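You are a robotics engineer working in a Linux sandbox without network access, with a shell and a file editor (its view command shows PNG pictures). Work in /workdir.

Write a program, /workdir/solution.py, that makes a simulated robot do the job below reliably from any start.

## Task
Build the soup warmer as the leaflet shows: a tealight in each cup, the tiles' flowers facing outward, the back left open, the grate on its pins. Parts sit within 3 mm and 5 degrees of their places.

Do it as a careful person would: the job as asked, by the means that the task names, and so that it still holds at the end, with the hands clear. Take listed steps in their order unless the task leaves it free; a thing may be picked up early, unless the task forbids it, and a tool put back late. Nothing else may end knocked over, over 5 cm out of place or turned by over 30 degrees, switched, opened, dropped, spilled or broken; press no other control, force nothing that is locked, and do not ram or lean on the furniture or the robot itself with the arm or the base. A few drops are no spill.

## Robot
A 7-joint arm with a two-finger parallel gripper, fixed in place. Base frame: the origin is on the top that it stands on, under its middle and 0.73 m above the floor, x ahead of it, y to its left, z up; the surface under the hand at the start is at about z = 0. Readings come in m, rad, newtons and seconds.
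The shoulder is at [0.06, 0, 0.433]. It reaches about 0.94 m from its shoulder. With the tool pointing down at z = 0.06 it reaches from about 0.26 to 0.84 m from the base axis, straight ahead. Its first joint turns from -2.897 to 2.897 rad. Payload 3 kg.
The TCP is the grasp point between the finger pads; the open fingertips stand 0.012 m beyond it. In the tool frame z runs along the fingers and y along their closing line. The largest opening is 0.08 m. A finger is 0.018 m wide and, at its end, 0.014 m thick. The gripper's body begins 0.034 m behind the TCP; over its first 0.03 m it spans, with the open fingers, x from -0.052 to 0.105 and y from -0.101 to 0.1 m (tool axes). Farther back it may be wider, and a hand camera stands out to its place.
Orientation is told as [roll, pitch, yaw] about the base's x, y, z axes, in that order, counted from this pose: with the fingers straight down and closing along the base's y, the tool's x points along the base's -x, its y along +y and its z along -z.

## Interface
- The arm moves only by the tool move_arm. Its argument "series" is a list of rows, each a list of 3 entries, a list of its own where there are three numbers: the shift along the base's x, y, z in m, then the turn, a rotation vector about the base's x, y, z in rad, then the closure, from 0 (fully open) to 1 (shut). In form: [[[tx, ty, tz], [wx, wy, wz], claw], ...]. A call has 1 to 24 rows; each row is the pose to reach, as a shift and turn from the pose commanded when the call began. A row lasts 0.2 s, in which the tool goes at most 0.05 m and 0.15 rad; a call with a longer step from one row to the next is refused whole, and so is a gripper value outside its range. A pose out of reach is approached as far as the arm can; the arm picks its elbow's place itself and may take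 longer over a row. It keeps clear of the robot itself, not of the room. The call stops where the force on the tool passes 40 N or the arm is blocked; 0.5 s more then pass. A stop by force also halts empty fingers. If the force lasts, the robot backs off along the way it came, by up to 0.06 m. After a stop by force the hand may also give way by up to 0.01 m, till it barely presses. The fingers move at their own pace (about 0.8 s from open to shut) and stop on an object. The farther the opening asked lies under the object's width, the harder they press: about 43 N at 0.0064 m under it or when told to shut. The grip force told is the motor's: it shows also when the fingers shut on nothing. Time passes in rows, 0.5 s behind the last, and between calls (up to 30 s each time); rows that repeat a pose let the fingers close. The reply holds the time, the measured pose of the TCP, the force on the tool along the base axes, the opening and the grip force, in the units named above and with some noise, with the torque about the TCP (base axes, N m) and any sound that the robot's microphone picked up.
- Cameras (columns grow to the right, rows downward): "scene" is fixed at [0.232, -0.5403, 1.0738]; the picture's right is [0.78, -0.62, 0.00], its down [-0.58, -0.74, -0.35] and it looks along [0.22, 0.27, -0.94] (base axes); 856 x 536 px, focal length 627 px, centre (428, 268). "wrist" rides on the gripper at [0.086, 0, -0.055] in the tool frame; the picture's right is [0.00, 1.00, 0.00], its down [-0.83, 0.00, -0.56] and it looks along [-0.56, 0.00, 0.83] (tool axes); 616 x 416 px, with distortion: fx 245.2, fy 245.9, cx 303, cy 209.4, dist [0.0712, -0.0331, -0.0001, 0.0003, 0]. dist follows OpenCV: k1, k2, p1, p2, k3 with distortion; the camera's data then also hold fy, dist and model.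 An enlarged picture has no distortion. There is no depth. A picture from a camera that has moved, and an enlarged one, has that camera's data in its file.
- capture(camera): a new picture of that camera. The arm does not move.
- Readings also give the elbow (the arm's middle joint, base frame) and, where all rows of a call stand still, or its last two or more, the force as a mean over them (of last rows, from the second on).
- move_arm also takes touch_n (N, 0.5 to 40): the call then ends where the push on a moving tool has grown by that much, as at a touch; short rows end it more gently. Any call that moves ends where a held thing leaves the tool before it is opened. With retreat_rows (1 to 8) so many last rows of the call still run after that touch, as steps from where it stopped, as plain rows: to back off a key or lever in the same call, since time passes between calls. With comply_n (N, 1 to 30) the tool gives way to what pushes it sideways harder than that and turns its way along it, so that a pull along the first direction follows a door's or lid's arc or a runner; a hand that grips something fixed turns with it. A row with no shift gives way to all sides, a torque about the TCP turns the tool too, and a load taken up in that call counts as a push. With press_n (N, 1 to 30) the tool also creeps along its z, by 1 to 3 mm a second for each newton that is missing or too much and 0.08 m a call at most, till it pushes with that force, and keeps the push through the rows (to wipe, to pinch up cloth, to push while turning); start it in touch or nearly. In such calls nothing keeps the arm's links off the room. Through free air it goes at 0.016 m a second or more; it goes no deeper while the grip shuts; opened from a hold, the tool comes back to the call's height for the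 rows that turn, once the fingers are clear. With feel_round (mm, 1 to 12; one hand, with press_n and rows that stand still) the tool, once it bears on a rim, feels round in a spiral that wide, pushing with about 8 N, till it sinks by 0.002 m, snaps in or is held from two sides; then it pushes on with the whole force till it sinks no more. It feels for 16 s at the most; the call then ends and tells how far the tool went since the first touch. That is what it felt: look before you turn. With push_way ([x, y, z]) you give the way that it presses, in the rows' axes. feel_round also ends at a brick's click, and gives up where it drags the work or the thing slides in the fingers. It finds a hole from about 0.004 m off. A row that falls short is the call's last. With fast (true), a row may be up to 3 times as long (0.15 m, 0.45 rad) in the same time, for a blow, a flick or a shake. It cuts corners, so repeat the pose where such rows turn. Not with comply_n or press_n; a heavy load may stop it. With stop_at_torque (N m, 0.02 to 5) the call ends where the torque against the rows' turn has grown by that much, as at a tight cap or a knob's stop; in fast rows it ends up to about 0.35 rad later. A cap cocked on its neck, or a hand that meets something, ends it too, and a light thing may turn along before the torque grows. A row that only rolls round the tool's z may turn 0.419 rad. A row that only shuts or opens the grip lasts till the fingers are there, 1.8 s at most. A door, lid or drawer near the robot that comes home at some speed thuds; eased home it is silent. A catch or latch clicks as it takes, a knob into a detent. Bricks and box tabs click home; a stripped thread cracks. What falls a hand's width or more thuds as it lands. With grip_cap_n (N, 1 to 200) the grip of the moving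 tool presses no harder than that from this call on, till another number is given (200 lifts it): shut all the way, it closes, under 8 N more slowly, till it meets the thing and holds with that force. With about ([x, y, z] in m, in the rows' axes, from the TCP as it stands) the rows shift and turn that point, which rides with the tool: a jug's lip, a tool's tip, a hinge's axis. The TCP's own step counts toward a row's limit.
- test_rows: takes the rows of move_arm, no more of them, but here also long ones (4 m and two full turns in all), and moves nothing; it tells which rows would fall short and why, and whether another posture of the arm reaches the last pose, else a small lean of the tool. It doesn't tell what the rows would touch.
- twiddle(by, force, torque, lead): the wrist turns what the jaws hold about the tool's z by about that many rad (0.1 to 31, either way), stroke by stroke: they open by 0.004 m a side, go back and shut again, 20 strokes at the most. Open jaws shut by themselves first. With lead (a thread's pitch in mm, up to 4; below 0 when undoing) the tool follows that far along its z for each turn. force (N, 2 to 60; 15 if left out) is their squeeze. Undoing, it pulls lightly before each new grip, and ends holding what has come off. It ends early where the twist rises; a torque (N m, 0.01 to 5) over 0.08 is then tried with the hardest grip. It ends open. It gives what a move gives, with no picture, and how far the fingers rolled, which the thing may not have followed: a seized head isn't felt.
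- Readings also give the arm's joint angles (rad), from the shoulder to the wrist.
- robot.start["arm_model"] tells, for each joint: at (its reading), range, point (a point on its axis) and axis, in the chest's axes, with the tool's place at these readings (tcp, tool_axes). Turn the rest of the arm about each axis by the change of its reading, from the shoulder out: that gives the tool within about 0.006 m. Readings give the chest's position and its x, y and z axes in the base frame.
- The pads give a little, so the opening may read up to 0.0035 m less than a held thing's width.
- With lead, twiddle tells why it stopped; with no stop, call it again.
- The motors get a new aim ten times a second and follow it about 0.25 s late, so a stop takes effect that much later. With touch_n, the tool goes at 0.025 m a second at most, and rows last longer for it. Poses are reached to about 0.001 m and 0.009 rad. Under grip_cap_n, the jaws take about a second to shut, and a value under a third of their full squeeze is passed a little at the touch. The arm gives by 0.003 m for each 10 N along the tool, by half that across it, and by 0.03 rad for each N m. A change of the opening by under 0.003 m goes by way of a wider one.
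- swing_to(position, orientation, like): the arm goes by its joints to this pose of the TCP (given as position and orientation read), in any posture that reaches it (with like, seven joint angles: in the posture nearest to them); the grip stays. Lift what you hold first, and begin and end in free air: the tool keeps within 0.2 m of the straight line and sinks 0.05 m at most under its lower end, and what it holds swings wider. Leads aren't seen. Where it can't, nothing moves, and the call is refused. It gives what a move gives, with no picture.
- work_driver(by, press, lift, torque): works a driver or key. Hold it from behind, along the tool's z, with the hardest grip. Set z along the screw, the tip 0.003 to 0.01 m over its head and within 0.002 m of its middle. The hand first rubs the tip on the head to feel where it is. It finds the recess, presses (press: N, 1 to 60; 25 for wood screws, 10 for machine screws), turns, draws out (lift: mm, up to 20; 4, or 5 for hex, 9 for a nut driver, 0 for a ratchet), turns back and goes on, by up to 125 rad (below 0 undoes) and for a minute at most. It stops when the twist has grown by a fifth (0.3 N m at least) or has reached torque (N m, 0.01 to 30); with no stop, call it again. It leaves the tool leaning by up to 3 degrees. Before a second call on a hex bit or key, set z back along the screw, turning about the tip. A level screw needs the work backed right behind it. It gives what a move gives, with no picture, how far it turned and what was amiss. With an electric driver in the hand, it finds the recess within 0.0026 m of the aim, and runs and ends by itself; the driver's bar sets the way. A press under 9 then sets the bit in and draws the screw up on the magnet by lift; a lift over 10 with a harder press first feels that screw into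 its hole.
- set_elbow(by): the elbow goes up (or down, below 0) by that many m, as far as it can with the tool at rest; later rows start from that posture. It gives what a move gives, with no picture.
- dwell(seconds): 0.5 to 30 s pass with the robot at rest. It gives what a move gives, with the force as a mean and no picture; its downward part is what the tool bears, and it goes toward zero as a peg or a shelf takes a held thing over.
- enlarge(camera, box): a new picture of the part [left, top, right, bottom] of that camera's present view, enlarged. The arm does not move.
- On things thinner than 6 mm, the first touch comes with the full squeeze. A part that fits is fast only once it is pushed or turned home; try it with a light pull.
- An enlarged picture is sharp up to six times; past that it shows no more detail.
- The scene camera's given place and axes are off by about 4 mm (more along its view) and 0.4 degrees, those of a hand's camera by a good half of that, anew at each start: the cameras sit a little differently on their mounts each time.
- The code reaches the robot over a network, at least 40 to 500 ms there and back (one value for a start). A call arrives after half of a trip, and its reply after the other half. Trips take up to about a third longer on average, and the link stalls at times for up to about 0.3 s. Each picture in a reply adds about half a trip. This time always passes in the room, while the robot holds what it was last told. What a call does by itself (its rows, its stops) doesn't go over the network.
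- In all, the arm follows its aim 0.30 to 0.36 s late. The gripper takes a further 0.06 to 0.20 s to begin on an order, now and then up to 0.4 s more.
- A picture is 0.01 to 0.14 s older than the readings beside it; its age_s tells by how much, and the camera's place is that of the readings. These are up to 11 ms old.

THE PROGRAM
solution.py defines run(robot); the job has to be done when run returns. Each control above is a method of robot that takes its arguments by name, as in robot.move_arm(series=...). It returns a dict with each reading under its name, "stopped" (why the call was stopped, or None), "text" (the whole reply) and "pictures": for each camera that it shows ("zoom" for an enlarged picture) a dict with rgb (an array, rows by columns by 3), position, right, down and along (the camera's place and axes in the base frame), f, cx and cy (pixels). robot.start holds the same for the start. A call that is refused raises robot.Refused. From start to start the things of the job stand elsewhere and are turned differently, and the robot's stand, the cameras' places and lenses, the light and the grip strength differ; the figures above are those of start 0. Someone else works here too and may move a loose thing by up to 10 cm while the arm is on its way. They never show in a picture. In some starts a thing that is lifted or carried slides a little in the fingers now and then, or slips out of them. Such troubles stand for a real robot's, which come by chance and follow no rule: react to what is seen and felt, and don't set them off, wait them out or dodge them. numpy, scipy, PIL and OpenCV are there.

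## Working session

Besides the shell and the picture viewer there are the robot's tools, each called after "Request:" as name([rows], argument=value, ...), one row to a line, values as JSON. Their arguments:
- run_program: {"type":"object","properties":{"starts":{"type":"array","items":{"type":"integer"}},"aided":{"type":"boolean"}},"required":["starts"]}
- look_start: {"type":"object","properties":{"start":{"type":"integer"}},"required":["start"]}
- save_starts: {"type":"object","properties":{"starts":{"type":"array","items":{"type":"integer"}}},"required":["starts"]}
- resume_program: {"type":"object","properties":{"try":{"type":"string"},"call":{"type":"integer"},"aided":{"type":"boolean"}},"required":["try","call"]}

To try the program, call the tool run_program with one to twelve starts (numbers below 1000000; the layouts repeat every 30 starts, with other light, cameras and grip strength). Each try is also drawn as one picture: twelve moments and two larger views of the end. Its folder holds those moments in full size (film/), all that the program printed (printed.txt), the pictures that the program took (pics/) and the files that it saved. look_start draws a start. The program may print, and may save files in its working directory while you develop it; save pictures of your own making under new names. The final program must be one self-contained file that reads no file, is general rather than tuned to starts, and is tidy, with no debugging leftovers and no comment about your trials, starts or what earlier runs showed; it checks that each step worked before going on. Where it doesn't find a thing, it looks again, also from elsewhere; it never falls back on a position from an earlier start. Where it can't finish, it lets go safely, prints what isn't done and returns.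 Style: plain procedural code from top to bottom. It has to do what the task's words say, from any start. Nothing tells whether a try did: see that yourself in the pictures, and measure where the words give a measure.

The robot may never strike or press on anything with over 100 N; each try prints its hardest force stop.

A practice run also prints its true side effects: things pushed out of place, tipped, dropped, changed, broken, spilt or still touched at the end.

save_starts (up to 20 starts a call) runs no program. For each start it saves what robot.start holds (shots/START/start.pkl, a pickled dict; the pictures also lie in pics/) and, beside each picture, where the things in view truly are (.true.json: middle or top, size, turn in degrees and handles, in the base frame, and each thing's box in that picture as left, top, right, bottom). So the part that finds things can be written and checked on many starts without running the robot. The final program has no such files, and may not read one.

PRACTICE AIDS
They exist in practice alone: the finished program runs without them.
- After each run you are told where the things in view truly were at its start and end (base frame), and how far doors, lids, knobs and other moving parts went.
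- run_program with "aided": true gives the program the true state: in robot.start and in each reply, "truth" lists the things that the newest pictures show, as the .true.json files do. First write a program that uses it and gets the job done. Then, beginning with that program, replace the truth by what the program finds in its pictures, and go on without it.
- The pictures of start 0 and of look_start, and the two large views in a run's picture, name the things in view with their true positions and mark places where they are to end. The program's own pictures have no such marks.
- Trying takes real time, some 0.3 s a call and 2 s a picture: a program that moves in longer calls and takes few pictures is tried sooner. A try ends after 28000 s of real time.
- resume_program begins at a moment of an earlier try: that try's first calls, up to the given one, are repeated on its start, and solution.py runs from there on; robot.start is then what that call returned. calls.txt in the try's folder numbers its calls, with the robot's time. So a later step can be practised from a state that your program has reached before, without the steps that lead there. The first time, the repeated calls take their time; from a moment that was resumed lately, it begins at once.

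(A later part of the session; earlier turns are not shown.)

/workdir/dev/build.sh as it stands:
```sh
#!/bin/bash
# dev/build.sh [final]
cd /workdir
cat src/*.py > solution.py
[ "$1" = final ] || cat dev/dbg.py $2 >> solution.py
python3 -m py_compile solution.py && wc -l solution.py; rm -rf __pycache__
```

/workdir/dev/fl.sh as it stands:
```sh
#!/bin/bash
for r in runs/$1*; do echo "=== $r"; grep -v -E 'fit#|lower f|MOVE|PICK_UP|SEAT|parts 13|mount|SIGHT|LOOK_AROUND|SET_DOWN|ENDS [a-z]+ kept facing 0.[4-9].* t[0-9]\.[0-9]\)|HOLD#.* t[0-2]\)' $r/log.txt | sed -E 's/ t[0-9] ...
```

```bash
cd /workdir && dev/build.sh final; dev/fl.sh 034 32; grep -c leant runs/034*/log.txt
```

```text
1831 solution.py
=== runs/034_start241
 0 SURVEY
 23 CHOOSE cup cost 20.0 part (616.1 -498.5 9.1 y-12.1 t0.3) hand (t0.3) -> (t0.0) 
 26 LOCATE cup 1.74 (614.5 -495.8 9.1 y3.2 t0.2) E(0.5 0.2 0.1 y0 t0)
 26 CHOOSE cup cost 20.0 part (614.5 -495.8 9.1 y3.2 t0.2) hand (t0.2) -> (t0.0) 
 44 CHOOSE cup cost 20.0 part (480.0 -408.0 9.1 y-8.8 t0.2) hand (t0.2) -> (t0.0) 
 61 FAKE tealight 2
 61 CHOOSE tealight cost 65.8 part (674.5 -256.2 16.0 y-7.9 t180.0) hand (t20.0) -> (t60.0) SPOT
 67 ENDS tealight flipped facing -0.46 (674.3 -256.1 16.3 y-8.0 t179.7) E(0.3 -0.1 0.3 y0 t0)
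 75 CHOOSE tealight cost 53.8 part (392.9 -372.6 19.0 y-3.2 t90.0) hand (t30.0) -> (t24.4) SPOT
 80 ENDS tealight kept facing 0.28 (396.1 -370.3 19.1 y-3.3 t89.8) E(0.1 -0.3 0.1 y0 t90)
 87 FORGET
 87 LOSE tealight (416.2 -392.0 119.0 y-0.0 t0.0)
 93 DISCOVER tealight [90, 93] ['(395.2 -375.4 19.1 y86.5 t89.9)E(0.2 -0.4 0.1 y0 t90)'] 
 93 CHOOSE tealight cost 20.2 part (755.3 -323.4 16.6 y4.3 t0.1) hand (t6.0) -> (t6.0) 
110 CHOOSE tealight cost 53.9 part (395.2 -375.4 19.1 y86.5 t89.9) hand (t31.1) -> (t24.4) SPOT
115 LOCATE tealight 1.37 (395.9 -376.0 19.0 y87.1 t89.8) E(0.9 -1.0 0.0 y0 t90)
115 CHOOSE tealight cost 10.0 part (395.9 -376.0 19.0 y87.1 t89.8) hand (t30.9) -> (t45.0) SPOT
119 LOSE tealight (395.9 -376.0 19.0 y87.1 t89.8)
119 DISCOVER tealight [119] [] 
126 DISCOVER tealight [123, 126] ['(394.9 -375.5 19.2 y85.5 t89.9)E(-0.1 -0.5 0.2 y0 t90)'] 
126 CHOOSE tealight cost 53.9 part (394.9 -375.5 19.2 y85.5 t89.9) hand (t30.9) -> (t24.4) SPOT
129 LOCATE tealight 1.50 (395.8 -376.1 19.0 y86.9 t89.9) E(0.8 -1.1 0.0 y0 t90)
129 CHOOSE tealight cost 10.0 part (395.8 -376.1 19.0 y86.9 t89.9) hand (t30.6) -> (t45.0) SPOT
133 LOSE tealight (395.8 -376.1 19.0 y86.9 t89.9)
133 DISCOVER tealight [133] [] 
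140 DISCOVER tealight [137, 140] ['(395.0 -375.9 19.3 y89.5 t87.7)E(0.0 -0.9 0.3 y0 t90)'] 
140 CHOOSE tealight cost 53.9 part (395.0 -375.9 19.3 y89.5 t87.7) hand (t32.8) -> (t24.4) SPOT
143 LOCATE tealight 1.43 (395.6 -375.7 19.0 y87.8 t89.7) E(0.6 -0.7 0.0 y0 t90)
143 CHOOSE tealight cost 10.0 part (395.6 -375.7 19.0 y87.8 t89.7) hand (t30.2) -> (t45.0) SPOT
147 LOSE tealight (395.6 -375.7 19.0 y87.8 t89.7)
147 DISCOVER tealight [147] [] 
154 DISCOVER tealight [151, 154] ['(395.0 -375.6 19.1 y86.1 t89.7)E(0.0 -0.6 0.1 y0 t90)'] 
=== runs/034_start249
 0 SURVEY
 23 CHOOSE cup cost 20.0 part (351.7 -263.7 9.0 y-9.6 t0.1) hand (t0.1) -> (t0.0) 
 40 CHOOSE cup cost 20.0 part (526.2 -328.9 9.1 y-4.6 t0.2) hand (t0.2) -> (t0.0) 
 57 FAKE tealight 2
 57 CHOOSE tealight cost 56.0 part (577.0 -158.5 16.1 y-0.9 t179.8) hand (t50.0) -> (t32.8) SPOT
 64 ENDS tealight flipped facing -1.00 (576.4 -158.9 16.3 y-1.0 t179.8) E(0.4 0.1 0.3 y0 t0)
 71 CHOOSE tealight cost 11.1 part (408.1 -360.0 19.0 y-90.9 t90.0) hand (t40.0) -> (t35.0) SPOT
 78 ENDS tealight kept facing -0.15 (407.2 -362.5 19.1 y-91.0 t90.0) E(0.2 0.5 0.1 y0 t90)
 86 FORGET
 86 LOSE tealight (428.0 -380.0 108.0 y-0.0 t0.0)
 91 DISCOVER tealight [89, 91] ['(408.9 -360.6 8.0 y3.3 t0.1)E(0.9 0.4 0.0 y0 t180)'] 
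 91 CHOOSE tealight cost 20.0 part (594.3 -246.4 16.0 y11.1 t0.1) hand (t0.1) -> (t0.0) 
107 CHOOSE tealight cost 20.1 part (408.9 -360.6 8.0 y3.3 t0.1) hand (t6.1) -> (t6.0) 
110 LOCATE tealight 1.20 (409.2 -361.1 8.0 y9.2 t0.1) E(1.2 -0.1 0.0 y0 t180)
110 LOSE tealight (408.9 -360.6 8.0 y3.3 t0.1)
115 DISCOVER tealight [113, 115] ['(408.9 -360.6 8.0 y3.3 t0.0)E(0.9 0.4 0.0 y0 t180)'] 
115 CHOOSE tealight cost 22.1 part (408.9 -360.6 8.0 y3.3 t0.0) hand (t0.0) -> (t0.0) 
120 ENDS tealight flipped facing 0.72 (408.9 -360.8 8.1 y3.3 t0.3) E(0.9 0.2 0.1 y0 t180)
120 CHOOSE tealight cost 58.1 part (408.9 -360.8 8.1 y3.3 t179.7) hand (t50.1) -> (t32.8) SPOT
124 LOCATE tealight 1.50 (409.6 -360.0 8.0 y3.3 t180.0) E(1.6 1.0 0.0 y0 t180)
126 ENDS tealight kept facing -1.00 (409.4 -361.0 5.5 y3.3 t180.0) E(1.4 -0.0 -2.5 y0 t180)
126 CHOOSE tealight cost 61.4 part (409.4 -361.0 5.5 y3.3 t180.0) hand (t50.0) -> (t32.8) SPOT
130 LOCATE tealight 1.60 (409.2 -361.3 5.2 y3.3 t180.0) E(1.2 -0.3 -2.8 y0 t180)
132 ENDS tealight kept facing -1.00 (409.4 -361.3 5.5 y3.3 t180.0) E(1.4 -0.3 -2.5 y0 t180)
138 HOLD#55 tealight True 0.85 [0.53 0.31 1.23] [ 0.09 -15.89 -0. ] E(1.1 2.3 0.9 y0 t100)
142 HOLD#56 tealight True 0.94 [ 1.25 0.25 -2.51] [ 0.1 16.26 0.02] E(0.2 3.9 -1.8 y0 t115)
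146 HOLD#57 tealight True 0.83 [-0.23 -0. -1.13] [ 0. -1.92 -0. ] E(0.3 5.3 -0.6 y0 t100)
148 CHOOSE tealight cost 11.1 part (412.2 -361.6 19.0 y89.0 t90.0) hand (t40.0) -> (t35.0) SPOT
153 LOCATE tealight 1.65 (408.9 -369.2 19.0 y89.3 t90.0) E(0.9 0.8 0.0 y0 t90)
153 CHOOSE tealight cost 11.0 part (408.9 -369.2 19.0 y89.3 t90.0) hand (t40.0) -> (t35.0) SPOT
155 LOCATE tealight 1.55 (407.2 -368.9 19.0 y90.3 t89.8) E(-0.8 1.1 0.0 y0 t90)
157 ENDS tealight kept facing -0.15 (408.7 -369.4 19.4 y89.2 t90.0) E(0.7 0.6 0.4 y0 t90)
=== runs/034_start289
 0 SURVEY
 23 FAKE cup 2
 23 CHOOSE cup cost 55.3 part (569.5 130.7 9.1 y-8.1 t179.7) hand (t29.7) -> (t51.2) SPOT
 36 CHOOSE cup cost 10.0 part (560.2 49.2 22.2 y-39.7 t90.0) hand (t33.1) -> (t45.0) SPOT
 50 FORGET
 50 LOSE cup (579.2 25.5 109.0 y-0.0 t0.0)
 55 DISCOVER cup [53, 55] ['(557.3 45.3 9.0 y1.1 t0.1)E(0.3 0.3 0.0 y0 t180)'] 
 55 CHOOSE cup cost 20.0 part (557.3 45.3 9.0 y1.1 t0.1) hand (t0.1) -> (t0.0) 
 60 LOCATE cup 1.60 (555.9 44.9 6.1 y-3.7 t0.3) E(-1.1 -0.1 -2.9 y0 t180)
 67 HOLD#47 cup True 0.90 [ 0.71 -0.01 0.01] [ 0.03 -4.62 0. ] E(-1.4 -1.9 -2.3 y0 t180)
 69 HOLD#48 cup True 0.90 [-0.45 -0. 0.44] [0.04 1.15 0. ] E(-0.5 -1.4 -2.6 y0 t175)
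 72 CHOOSE cup cost 20.0 part (714.8 121.5 9.1 y-10.0 t0.2) hand (t0.2) -> (t0.0) 
 90 CHOOSE tealight cost 20.0 part (570.2 294.6 16.8 y4.9 t0.1) hand (t0.1) -> (t0.0) 
106 CHOOSE tealight cost 20.2 part (678.8 290.4 17.1 y-1.1 t0.2) hand (t0.2) -> (t0.0) 
122 INSERT False gap 36.7
133 INSERT False gap 36.4
144 INSERT False gap 36.4
151 CHOOSE cup cost 68.2 part (351.9 299.5 26.5 y-0.0 t180.0) hand (t30.0) -> (t50.0) SPOT
156 LOCATE cup 1.46 (351.4 299.9 25.8 y-0.0 t0.1) E(-0.6 -0.1 -0.2 y0 t180)
156 CHOOSE cup cost 2.1 part (351.4 299.9 25.8 y-0.0 t0.1) hand (t6.1) -> (t6.0) 
160 CHOOSE cup cost 3.5 part (352.5 299.1 24.7 y-0.0 t0.2) hand (t0.2) -> (t0.0) 
164 LOCATE cup 1.60 (352.4 299.8 24.6 y-0.0 t0.1) E(0.4 -0.2 -1.4 y0 t180)
164 CHOOSE tealight cost 22.0 part (559.3 45.8 8.0 y35.3 t0.0) hand (t0.0) -> (t0.0) 
182 INSERT False gap 36.3
193 INSERT False gap 36.3
204 INSERT False gap 36.3
211 CHOOSE cup cost 68.2 part (352.1 299.8 26.5 y-0.0 t180.0) hand (t30.0) -> (t50.0) SPOT
216 LOCATE cup 1.42 (351.1 299.9 25.7 y-0.0 t0.1) E(-0.9 -0.1 -0.3 y0 t180)
216 CHOOSE cup cost 2.0 part (351.1 299.9 25.7 y-0.0 t0.1) hand (t0.1) -> (t0.0) 
221 CHOOSE cup cost 3.6 part (352.3 299.3 24.9 y-0.0 t0.2) hand (t5.9) -> (t6.0) 
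232 HOLD#129 cup True 0.84 [ 0.91 0.03 -1.08] [ 0.05 -4.84 0.01] E(1.5 -0.9 -3.0 y0 t180)
234 HOLD#130 cup True 0.90 [-0.19 0.05 0.3 ] [0.06 1.16 0.01] E(1.3 0.2 -2.9 y0 t175)
=== runs/034_start292
 0 SURVEY
 23 FAKE cup 2
 23 CHOOSE cup cost 56.1 part (549.5 200.9 17.1 y0.0 t179.9) hand (t50.0) -> (t32.8) SPOT
 36 CHOOSE cup cost 10.0 part (539.4 20.7 22.2 y137.0 t90.0) hand (t33.3) -> (t45.0) SPOT
 50 FORGET
 50 LOSE cup (556.7 -1.7 109.0 y-0.0 t0.0)
 56 DISCOVER cup [54, 56] ['(536.8 17.9 6.9 y109.4 t0.0)E(1.8 -0.1 -2.1 y0 t180)'] 
 56 CHOOSE cup cost 20.0 part (669.5 97.4 9.1 y-3.3 t0.2) hand (t0.2) -> (t0.0) 
 61 LOCATE cup 1.04 (668.8 96.1 9.1 y4.1 t0.1) E(54.8 -19.9 0.1 y0 t0)
 61 LOSE cup (668.6 96.3 9.0 y-3.3 t0.1)
 66 DISCOVER cup [64, 66] ['(615.3 116.5 9.0 y3.8 t0.1)E(1.3 0.5 0.0 y0 t0)'] 
 66 CHOOSE cup cost 20.0 part (536.8 17.9 6.9 y109.4 t0.0) hand (t0.0) -> (t0.0) 
 74 TRAVEL failed (408.9 300.1 80.6 y-45.0 t0.0) (536.6 17.3 120.0 y-85.2 t0.2)
 74 LOSE cup (536.6 17.6 110.7 y109.8 t0.2)
 80 DISCOVER cup [77, 80] ['(539.5 18.3 9.0 y-8.7 t0.1)E(1.5 0.3 0.0 y0 t180)'] 
 80 CHOOSE cup cost 22.0 part (539.5 18.3 9.0 y-8.7 t0.1) hand (t0.1) -> (t0.0) 
 93 HOLD#92 cup True 0.94 [ 1.51 -0.08 -1.54] [-0.05 -2.91 -0. ] E(-0.1 -0.1 -1.5 y0 t180)
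 95 HOLD#93 cup True 0.97 [ 0.51 -0.01 -0.42] [ 0.01 -0.86 -0. ] E(-0.3 0.5 -2.7 y0 t178)
 98 CHOOSE cup cost 22.0 part (615.3 116.5 9.0 y3.8 t0.1) hand (t0.1) -> (t0.0) 
115 CHOOSE tealight cost 20.0 part (571.2 295.0 16.0 y-5.9 t0.1) hand (t0.1) -> (t0.0) 
117 LOCATE tealight 1.58 (570.9 295.4 16.1 y-5.9 t0.1) E(0.9 0.4 0.1 y0 t0)
131 INSERT False gap 36.4
142 INSERT False gap 36.4
153 INSERT False gap 36.4
160 CHOOSE cup cost 69.9 part (408.7 300.2 26.6 y-0.0 t180.0) hand (t30.0) -> (t50.0) SPOT
164 LOCATE cup 1.53 (409.4 299.5 25.7 y-0.0 t0.1) E(1.4 -0.5 -0.3 y0 t180)
164 CHOOSE cup cost 4.0 part (409.4 299.5 25.7 y-0.0 t0.1) hand (t0.1) -> (t0.0) 
168 CHOOSE cup cost 5.6 part (408.7 300.0 24.9 y-0.0 t0.1) hand (t5.9) -> (t6.0) 
172 CHOOSE tealight cost 20.0 part (672.0 296.8 16.1 y4.3 t0.1) hand (t6.0) -> (t6.0) 
190 INSERT False gap 36.8
201 INSERT False gap 36.8
212 INSERT False gap 36.8
=== runs/034_start295
 0 SURVEY
 24 CHOOSE cup cost 20.0 part (313.6 -292.0 9.0 y2.8 t0.1) hand (t0.1) -> (t0.0) 
 41 CHOOSE cup cost 20.0 part (586.3 -382.7 9.1 y12.0 t0.2) hand (t0.2) -> (t0.0) 
 59 FAKE tealight 2
 59 CHOOSE tealight cost 55.5 part (575.7 -158.9 16.0 y-4.3 t179.9) hand (t50.0) -> (t32.8) SPOT
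 66 ENDS tealight flipped facing -1.00 (575.7 -159.0 16.3 y-4.3 t179.7) E(-0.3 -0.0 0.3 y0 t0)
 74 CHOOSE tealight cost 9.9 part (415.8 -350.2 19.0 y90.7 t90.0) hand (t30.0) -> (t45.6) SPOT
 81 ENDS tealight flipped facing 0.92 (414.9 -346.5 19.0 y90.7 t90.3) E(-0.1 0.5 0.0 y0 t90)
 89 FORGET
 89 LOSE tealight (437.2 -369.8 108.0 y-0.0 t0.0)
 97 DISCOVER tealight [94, 97] ['(416.5 -348.3 8.0 y0.5 t0.1)E(-0.5 0.7 0.0 y0 t180)'] 
 97 CHOOSE tealight cost 20.0 part (416.5 -348.3 8.0 y0.5 t0.1) hand (t0.1) -> (t0.0) 
103 ENDS tealight flipped facing 0.70 (416.8 -348.3 8.1 y0.5 t0.2) E(-0.2 0.7 0.1 y0 t180)
103 CHOOSE tealight cost 21.2 part (636.1 -218.9 16.0 y-1.1 t0.1) hand (t19.1) -> (t19.0) 
121 CHOOSE tealight cost 55.5 part (416.8 -348.3 8.1 y0.5 t179.8) hand (t49.8) -> (t32.8) SPOT
125 LOSE post (363.3 -141.7 36.7 y83.4 t0.1)
125 DISCOVER post [125] ['(306.8 -151.6 10.0 y-173.5 t90.0)E(-0.2 0.4 0.0 y0 t90)'] 
127 ENDS tealight kept facing -1.00 (417.2 -348.8 5.4 y0.5 t180.0) E(0.2 0.2 -2.6 y0 t180)
127 CHOOSE tealight cost 58.1 part (417.2 -348.8 5.4 y0.5 t180.0) hand (t30.0) -> (t51.2) SPOT
133 ENDS tealight kept facing -0.29 (416.7 -348.6 8.2 y0.5 t179.4) E(-0.3 0.4 0.2 y0 t180)
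140 HOLD#49 tealight True 1.00 [-1.09 0.31 0.05] [-0.18 0.53 0.16] E(0.2 0.5 -0.0 y0 t99)
142 CHOOSE tealight cost 10.0 part (416.5 -349.9 19.0 y90.1 t90.0) hand (t30.0) -> (t45.0) SPOT
147 LOCATE tealight 1.61 (413.2 -346.0 19.0 y66.0 t90.0) E(-0.8 -0.0 0.0 y0 t90)
147 CHOOSE tealight cost 10.2 part (413.2 -346.0 19.0 y66.0 t90.0) hand (t30.0) -> (t45.0) SPOT
151 LOSE tealight (413.2 -346.0 19.0 y66.0 t90.0)
151 DISCOVER tealight [151] [] 
156 DISCOVER tealight [153, 156] ['(413.0 -346.7 19.1 y-92.5 t89.6)E(-1.0 -0.7 0.1 y0 t90)'] 
156 CHOOSE tealight cost 9.9 part (413.0 -346.7 19.1 y-92.5 t89.6) hand (t29.7) -> (t45.0) SPOT
160 LOCATE tealight 1.74 (413.4 -345.8 19.0 y-89.1 t90.0) E(-0.6 0.2 0.0 y0 t90)
160 CHOOSE tealight cost 10.0 part (413.4 -345.8 19.0 y-89.1 t90.0) hand (t30.1) -> (t45.0) SPOT
165 LOSE tealight (413.4 -345.8 19.0 y-89.1 t90.0)
165 DISCOVER tealight [165] [] 
=== runs/034_start298
 0 SURVEY
 22 FAKE cup 2
 22 CHOOSE cup cost 55.3 part (608.0 131.8 15.3 y12.1 t179.8) hand (t50.2) -> (t32.8) SPOT
 35 CHOOSE cup cost 10.0 part (562.7 22.4 22.2 y137.5 t90.0) hand (t33.4) -> (t45.0) SPOT
 39 CHOOSE cup cost 20.3 part (796.7 168.5 17.1 y17.8 t0.2) hand (t11.9) -> (t12.0) 
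 57 CHOOSE cup None
 57 LOSE cup (548.0 45.0 8.9 y140.6 t90.1)
 57 SURVEY
 71 CHOOSE cup cost 20.0 part (548.6 45.9 9.1 y-1.2 t0.2) hand (t0.2) -> (t0.0) 
 88 CHOOSE tealight cost 20.2 part (647.8 265.0 16.5 y-9.4 t0.1) hand (t6.0) -> (t6.0) 
104 CHOOSE tealight cost 20.2 part (737.8 289.7 17.0 y-6.3 t0.1) hand (t6.1) -> (t6.0) 
121 END cpu 50 t 284 rss 316
runs/034_start241/log.txt:0
runs/034_start249/log.txt:0
runs/034_start289/log.txt:0
runs/034_start292/log.txt:0
runs/034_start295/log.txt:0
runs/034_start298/log.txt:0
```

```bash
cd /workdir; ls; wc -l solution.py src/*; diff -r src /tmp/src_v14 && echo same; cat dev/build.sh; ls runs | tail -30
```

```text
dev
pics
runs
shots
solution.py
src
start0
v
  1831 solution.py
   312 src/1_geometry.py
   606 src/2_vision.py
   318 src/3_arm.py
   184 src/4_plan.py
   411 src/5_job.py
  3662 total
same
#!/bin/bash
# dev/build.sh [final]
cd /workdir
cat src/*.py > solution.py
[ "$1" = final ] || cat dev/dbg.py $2 >> solution.py
python3 -m py_compile solution.py && wc -l solution.py; rm -rf __pycache__
030_start240
030_start241
030_start243
030_start249
031_start240
031_start241
031_start243
031_start249
032_start240
032_start241
032_start243
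032_start249
033_start289
033_start290
033_start291
033_start292
033_start293
033_start294
033_start295
033_start296
033_start297
033_start298
033_start299
033_start300
034_start241
034_start249
034_start289
034_start292
034_start295
034_start298
```

```bash
cd /workdir; cat src/5_job.py
```

```text
# ---------------------------------------------------------------- finding things

SURVEY = [(1.5, 0.3, 0.45), (0.75, 0.3, 0.45), (0, 0.3, 0.45), (-0.8, 0.3, 0.4),
          (-0.6, 0.54, 0.2), (0, 0.54, 0.2), (0.6, 0.54, 0.2)]
LOOSE = ("grate", "post", "cup", "tile", "tealight")


def survey():
    """Pictures of the whole table from high up; each round takes them from other places."""
    shift, twist = [(0, 0), (-0.3, 0.9), (-0.15, -0.9)][world["surveys"] % 3]
    world["surveys"] += 1
    views = []
    for bearing, radius, pitch in SURVEY:
        place = world["arm"]["points"][0] + radius * frame(yaw=bearing + shift)[:3, 0]
        travel(frame((*place[:2], 0.42), bearing + shift + twist, 0.3 if twist else pitch))
        views.append(make_view(world["robot"].capture(camera="wrist")["pictures"]["wrist"]))
    return views


def look_around(place, bearing, slope=55 * DEG, distance=0.24):
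    """Pictures of a place on the table from two sides."""
    target, views = np.array([place[0], place[1], 25 * MM]), []
    for turn in (-35, 35):
        if look_from(target, bearing + turn * DEG, slope, distance, views):
            views.append(look())
    return views


def move_base(pose):
    for part in world["parts"]:
        if part["slot"] is not None:
            part["pose"] = pose @ inv(base()["pose"]) @ part["pose"]
    base()["pose"] = pose


def calibrate(overviews):
    """Measures the base from several sides, and with it how the camera sits on the hand."""
    views, middle = [], base()["pose"][:3, 3] + [0, 0, 11 * MM]
    for turn, slope, distance in ((0, 55, 0.26), (-80, 65, 0.2), (90, 75, 0.22), (170, 55, 0.24)):
        if look_from(middle, polar(base()["pose"])[0] + turn * DEG, slope * DEG, distance, views):
            views.append(look_closely(apply(base()["pose"], extent("base"))))
    if len(views) < 2:
        return False
    pose, sigma = base()["pose"], [0.01, 0.01, 0.02 * MM, 2e-4, 2e-4, 0.1] + [5 * MM] * 3 + [0.01] * 3
    for reach in (8 * MM, 2 * MM):
        pose, share = fit(base(), views + overviews, pose, sigma, reach)
    move_base(label_in_front(base(), views, pose))
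    return share > 0.75


def check_base(view):
    """Keeps track of the base. Tells whether a picture shows it in its place, or else both tealights."""
    sigma = [MM, MM, 0.02 * MM, 2e-4, 2e-4, 0.01]
    pose, share = fit(base(), [view], base()["pose"], sigma)
    if share > 0.6:
        move_base(pose)
    return share > 0.6 or not seats("tealight") and all(
        fit(part, [view], part["pose"], sigma, 2 * MM)[1] > 0.5 for part in parts_of("tealight"))


def find_base():
    """Looks for the base from two sides, around its last place. Tells whether it was found."""
    near = base()["pose"][:3, 3]
    pose, merit = locate(base(), look_around(near, polar(frame(near))[0], 68 * DEG, 0.33), near, 0.12)
    if merit > FOUND:
        move_base(pose)
    return merit > FOUND


def measure(part, views):
    """Refines the pose of a resting part. Tells whether it is still there."""
    pose, merit = fit_resting(part, views, part["pose"])
    if merit < 1.6:
        other, other_merit = locate(part, views, part["pose"][:2, 3], 25 * MM)
        if other_merit > merit + 0.2:
            pose, merit = other, other_merit
    # Seen edge-on, a tile does not show which way it faces.
    if merit < FOUND or part["kind"] == "tile" and pose[:3, 1] @ part["pose"][:3, 1] < 0:
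        return False
    part["pose"] = pose
    return True


def find_missing(views):
    """Looks for missing parts in these pictures, then closely where one was last seen or may lie."""
    doubts = {kind: discover(kind, views) for kind in LOOSE}
    for kind in LOOSE:
        places = [(part["pose"][:2, 3], None) for part in world["lost"] if part["kind"] == kind]
        if kind == "tile":
            places += [(tile["pose"][:2, 3], heading(tile["pose"]) + 90 * DEG) for tile in loose(kind)[:2]]
        for place, bearing in (places + [(place, None) for place in doubts[kind]])[:4]:
            if missing(kind):
                closer = look_around(place, polar(frame((*place, 0)))[0] if bearing is None else bearing)
                for part in loose(kind):
                    if np.linalg.norm(part["pose"][:2, 3] - place) < 0.1 and len(closer) > 1:
                        measure(part, closer)
                discover(kind, closer)
    world["lost"] = []


def get_bearings():
    """Maps the table, calibrates the camera and finds the parts. Tells whether the base was found."""
    while world["surveys"] < 3:
        views = survey()
        world.update(parts=[], tall=np.zeros_like(world["tall"]), mount=np.eye(4))
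        learn_wood(views)
        map_mats(views)
        discover("base", views)
        map_tall_things(views)
        if parts_of("base") and calibrate(views):
            map_mats(views)
            map_holders(views)
            map_tall_things(views)
            find_missing([cover_tall_things(view) for view in views])
            return True
    return False


def take_stock(view):
    """Strikes off the loose parts whose places a picture shows bare, and adds those it shows anew."""
    for kind in ("grate", "post", *ROUND):
        for part in loose(kind):
            if colour_share(part, [view], part["pose"], ["wood", "blue"]) > 0.7:
                lose(part)
        discover(kind, [view])


# ---------------------------------------------------------------- picking and placing

def ways_to_take(parts):
    """Plans for these parts: straight to a seat if that is easy, else by a stopover, else by a slide."""
    plans = [plan for part in parts for plan in plan_building(part)]
    if all(plan["cost"] > 7 for plan in plans):
        plans += [plan for part in parts for plan in plan_stopovers(part)]
    if all(plan["cost"] > 14 and not overturned(plan["part"]) for plan in plans):
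        plans = [plan for part in parts for plan in plan_slides(part)] or plans
    return plans


def fallen(part):
    """Tells whether a loose part lies on its side, or on the base."""
    lean = min(map(tilt, alike(part["kind"], part["pose"])))
    return lean > 20 * DEG or apart(part["pose"], base()["pose"]) < 0.11


def choose(kind):
    """The next part of a kind, and how to take it. Fallen ones go first, unless they are hard to get at."""
    parts = [part for part in loose(kind) if part["failures"] < 10]
    plans = ways_to_take([part for part in parts if fallen(part)])
    if all(plan["cost"] > 20 for plan in plans):
        others = ways_to_take([part for part in parts if not fallen(part)])
        plans += [dict(plan, cost=plan["cost"] + 20) for plan in others]
    return min(plans, key=lambda plan: plan["cost"], default=None)


def lower_to(pose, stride, force, settle=0):
    """Lines the hand up over a pose and lowers it until it touches. Gives the height that is left."""
    follow([backed_off(pose, world["aim"][2, 3]), pose], stride, settle, touch_n=force)
    return world["hand"][2, 3] - pose[2, 3]


def sight(plan, gap):
    """Looks at a part from above and again from close by. Tells whether it can be taken as planned."""
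    part, kind = plan["part"], plan["part"]["kind"]
    planned, views = part["pose"], []
    ask_gap(max(gap, 30 * MM))
    # From above a tile shows only its edge, so it is looked at from the front first.
    if kind == "tile" and look_from(planned[:3, 3], heading(planned) + 90 * DEG, 60 * DEG, 0.22):
        views.append(look())
    for close in (False, True):
        top = planned[2, 3] + height_under(kind, planned)
        hover = backed_off(part["pose"] @ plan["grip"], top + (24 if close else 80) * MM)
        if close:
            arrived = follow([hover], touch_n=6)
            views.append(look_closely(apply(part["pose"], extent(kind, 6 * MM))))
        else:
            arrived = travel(hover, planned @ plan["grip"]) or apart(world["hand"], hover) < 50 * MM
            views.append(look())
            take_stock(views[-1])
        if not any(other is part for other in world["parts"]):
            return False
        if not (arrived and measure(part, views)):
            part["failures"] += 1
            lose(part)
            return False
        if close and kind == "tealight":
            part["pose"] = ends_told_apart(part, views[-1])
        if apart(part["pose"], planned) > 8 * MM or askew(part["pose"], planned) > 10 * DEG:
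            return False
        if not np.isfinite(crowding(height_map(part), (part["pose"] @ plan["grip"])[None], gap)[0]):
            return False
        ask_gap(gap)
    return not take_seat(part)


def pick_up(plan):
    """Goes to a part and grips it. Tells whether the fingers hold it."""
    part = plan["part"]
    if not sight(plan, plan["width"] + PLAY):
        return False
    part["failures"] += 1
    if lower_to(part["pose"] @ plan["grip"], 4 * MM, 6, settle=1) > 2.5 * MM:
        follow([shifted(world["hand"], z=40 * MM)])
        lose(part)
        return False
    hold = inv(plan["grip"])
    hold[[0, 2], 3] = (inv(world["hand"]) @ part["pose"])[[0, 2], 3]
    ask_gap(0)
    follow([world["aim"]])
    world.update(held=part, hold=hold)
    if not holding() or world["gap"] > plan["width"] + 2 * MM:
        let_go()
        lose(part)
    return world["held"] is not None


def slide(plan):
    """Presses the closed fingertips lightly on a part and draws it to where it can be gripped."""
    part = plan["part"]
    if sight(plan, 0):
        lower_to(shifted(part["pose"] @ plan["grip"], z=-12 * MM), 2 * MM, 3)
        start = world["hand"]
        arrived = follow([shifted(start, *plan["slide"])], 4 * MM, press_n=5, push_way=[0, 0, -1])
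        part["failures"] = 0 if arrived else part["failures"] + 1
        part["pose"] = shifted(part["pose"], *(world["hand"] - start)[:2, 3])
        follow([shifted(world["hand"], z=z * MM) for z in (5, 80)])
        lose(part)


def let_go():
    """Opens the fingers and lifts them clear. Round a cup they open a little higher, off the base."""
    kind, world["held"] = world["held"]["kind"], None
    ask_gap(max(world["gap"], WIDTH[kind]) + PLAY)
    heights = [1.2 if kind == "cup" else 0] * 3 + [5, 15, 30, 70]
    for _ in range(2):
        if follow([shifted(world["aim"], z=z * MM) for z in heights], 25 * MM):
            break


def measure_hold():
    """Measures how the part sits in the fingers, where it may have slid. Tells whether it was seen."""
    part = world["held"]
    around = apply(part["pose"], extent(part["kind"], 4 * MM))
    view = look_closely(np.vstack([around, around - [0, 0, 14 * MM]]))
    hand, sigma = view["hand"], [1.5 * MM, 0.3 * MM, 1.5 * MM, 0.4 * DEG, 2 * DEG, 0.4 * DEG]
    down = unit(hand[2, :3] * [-1, 0, -1])
    best, best_share = fit(part, [view], hand @ world["hold"], sigma, 2.5 * MM, hand)
    for turn in (0, -8, 8, -18, 18):
        for slide in (0, 4, 8, 12, 16, 21, -4, -9) if best_share < 0.9 else ():
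            start = hand @ frame(down * slide * MM, pitch=turn * DEG) @ world["hold"]
            pose, share = fit(part, [view], start, sigma, 2.5 * MM, hand)
            if share > best_share + 0.02:
                best, best_share = pose, share
    if best_share > 0.5:
        world["hold"], part["pose"] = inv(hand) @ best, best
    return best_share > 0.5


def best_place(targets):
    """For the part as it is held: the easiest of its poses on these targets, or None."""
    part, kind = world["held"], world["held"]["kind"]
    ends = [pose for target in targets for pose in alike(kind, target)]
    hands, costs = hand_options(part, ends, [inv(world["hold"])], world["gap"] + PLAY, DROP[kind] + MM)
    costs = costs[0] + [30 * np.linalg.norm((hand - world["hand"])[:2, 3]) + 4 * askew(hand, world["hand"])
                        for hand in hands[0]]
    return ends[costs.argmin()] if np.isfinite(costs.min()) else None


def insert(target):
    """Lowers the held part into its seat, feeling for the way if it catches. Tells whether it is in."""
    kind = world["held"]["kind"]
    depth, slack = DEPTH[kind], SLACK[kind]
    planned = target @ inv(world["hold"])
    ready = shifted(planned, z=depth + (12 if kind == "tile" else 4) * MM)
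    if lower_to(ready, 5 * MM, 6, settle=2) > 2 * MM or not holding() or not measure_hold():
        return False
    place = target @ inv(world["hold"])
    if apart(place, planned) > 2.5 * MM:
        return False
    beyond = max(2 * MM, slack / 4)
    if lower_to(shifted(place, z=-beyond), 2 * MM, 12) - beyond > slack and holding():
        move([world["aim"]] * 12, press_n=12, feel_round=3, push_way=[0, 0, -1])
        measure_hold()
    return holding() and world["held"]["pose"][2, 3] - target[2, 3] < slack


def check_seat(part, seat):
    """Looks whether a part that was let go sits in its place; if not, it counts as loose again."""
    view = look_closely(apply(seat, extent(part["kind"], 8 * MM)))
    part["pose"], share = fit(part, [view], seat, [MM, MM, MM, 2 * DEG, 2 * DEG, 2 * DEG], 3 * MM)
    if share < 0.65 or not take_seat(part):
        part["pose"] = seat
        if measure(part, look_around(seat[:3, 3], polar(seat)[0], 60 * DEG, 0.22)):
            take_seat(part)
        else:
            lose(part)


def put_in(plan):
    """Carries the held part to its seat, lines it up by sight, lowers it and lets it go."""
    part, kind, jams = plan["part"], plan["part"]["kind"], 0
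    rise = DEPTH[kind] + 40 * MM
    above, just_found = shifted(plan["place"], z=rise), False
    for _ in range(6):
        if apart(above, world["hand"]) > 2 * MM or askew(above, world["hand"]) > 2 * DEG:
            travel(above, shifted(above, z=-rise))
        if not holding():
            return
        in_place = check_base(look()) or just_found
        just_found = not in_place and find_base()
        target = best_place(seats(kind).values()) if holding() and measure_hold() else None
        if target is None:
            return
        above = shifted(target @ inv(world["hold"]), z=rise)
        aside = np.linalg.norm((above - world["hand"])[:2, 3])
        if in_place and aside < 10 * MM and askew(above, world["hand"]) < 8 * DEG:
            if insert(target):
                let_go()
                return check_seat(part, target)
            jams += holding() and part["pose"][2, 3] - target[2, 3] < DEPTH[kind] + MM
            follow([shifted(world["hand"], z=above[2, 3] - world["hand"][2, 3])], 15 * MM)
            if kind == "tealight" and jams == 3:
                # A cup looks the same from both ends, but upside down it takes no tealight.
                cup = min(parts_of("cup"), key=lambda cup: apart(cup["pose"], target))
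                return cup.update(slot=None, pose=cup["pose"] @ frame(pitch=np.pi))


def set_down(spots):
    """Sets the held part down on the open table, squarely as it is seen in the fingers."""
    part = world["held"]
    for _ in range(3):
        target, hold = best_place(spots), world["hold"]
        target = shifted(part["pose"], *(spots[0] - part["pose"])[:3, 3]) if target is None else target
        arrived = travel(shifted(target @ inv(hold), z=30 * MM), target @ inv(hold))
        if not holding():
            return
        measure_hold()
        if arrived and apart(hold, world["hold"]) < 6 * MM and askew(hold, world["hold"]) < 6 * DEG:
            break
    lower_to(shifted(target @ inv(world["hold"]), z=-15 * MM), 2 * MM, 4)
    if holding():
        let_go()
        if part["kind"] in ROUND:
            part["pose"] = levelled(part["kind"], part["pose"])
        part["pose"][2, 3] = height_under(part["kind"], part["pose"])


def inspect():
    """Looks the warmer over from two sides. A tile that faces inward, or a part that is gone, is lost."""
    views = look_around(base()["pose"][:3, 3], polar(base()["pose"])[0], 58 * DEG, 0.28)
    for part in parts_of("tealight") + parts_of("post") + parts_of("tile") if len(views) > 1 else ():
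        poses = np.array([part["pose"], part["pose"] @ frame(yaw=np.pi)])
        as_built, reversed_ = agreement(colour_maps(part, views, part["pose"][:3, 3]), poses)
        faces_inward = part["kind"] == "tile" and reversed_ > max(as_built, 0)
        if faces_inward or fit_resting(part, views, part["pose"])[1] < 0.7:
            lose(part)


def build():
    """Puts in one part after the other, as long as there is one to be found and a way to take it."""
    inspected = False
    for _ in range(48):
        kind = next((kind for kind in SLOTS if seats(kind)), None)
        if kind is None:
            return
        if kind == "grate" and not inspected:
            inspect()
        inspected = kind == "grate"
        if world["lost"]:
            find_missing([])
            continue
        unseen = any(missing(kind) for kind in LOOSE) and world["surveys"] < 2
        plan = None if unseen else choose(kind)
        if plan is None:
            if world["surveys"] >= 4:
                return
            for part in [] if unseen else loose(kind):
                lose(part)
            find_missing([cover_tall_things(view) for view in survey()])
        elif "slide" in plan:
            slide(plan)
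        elif pick_up(plan):
            if "spots" in plan:
                plan["part"]["failures"] = 0
            else:
                put_in(plan)
            if world["held"] and holding():
                set_down(plan.get("spots") or free_spots(plan["part"]))
            if world["held"]:
                lose(world["held"])
                let_go()


def run(robot):
    empty = np.zeros(MAP_POINTS.shape[:2], np.float32)
    world.update(robot=robot, parts=[], lost=[], held=None, hold=None, claw=0.0, mount=np.eye(4), surveys=0,
                 chance=np.random.default_rng(0),
                 ground=empty, holders=empty, tall=empty + 0.3)
    note(robot.start)
    learn_arm(robot.start)
    learn_lens(robot.start["pictures"]["wrist"])
    if not get_bearings():
        print("Nothing is done: the base was not found.")
        return
    build()
    follow([shifted(world["hand"], z=0.1)])
    for kind in SLOTS:
        if seats(kind):
            print(f"Not done: {len(seats(kind))} of {len(SLOTS[kind])} {kind}s are not in place.")
```

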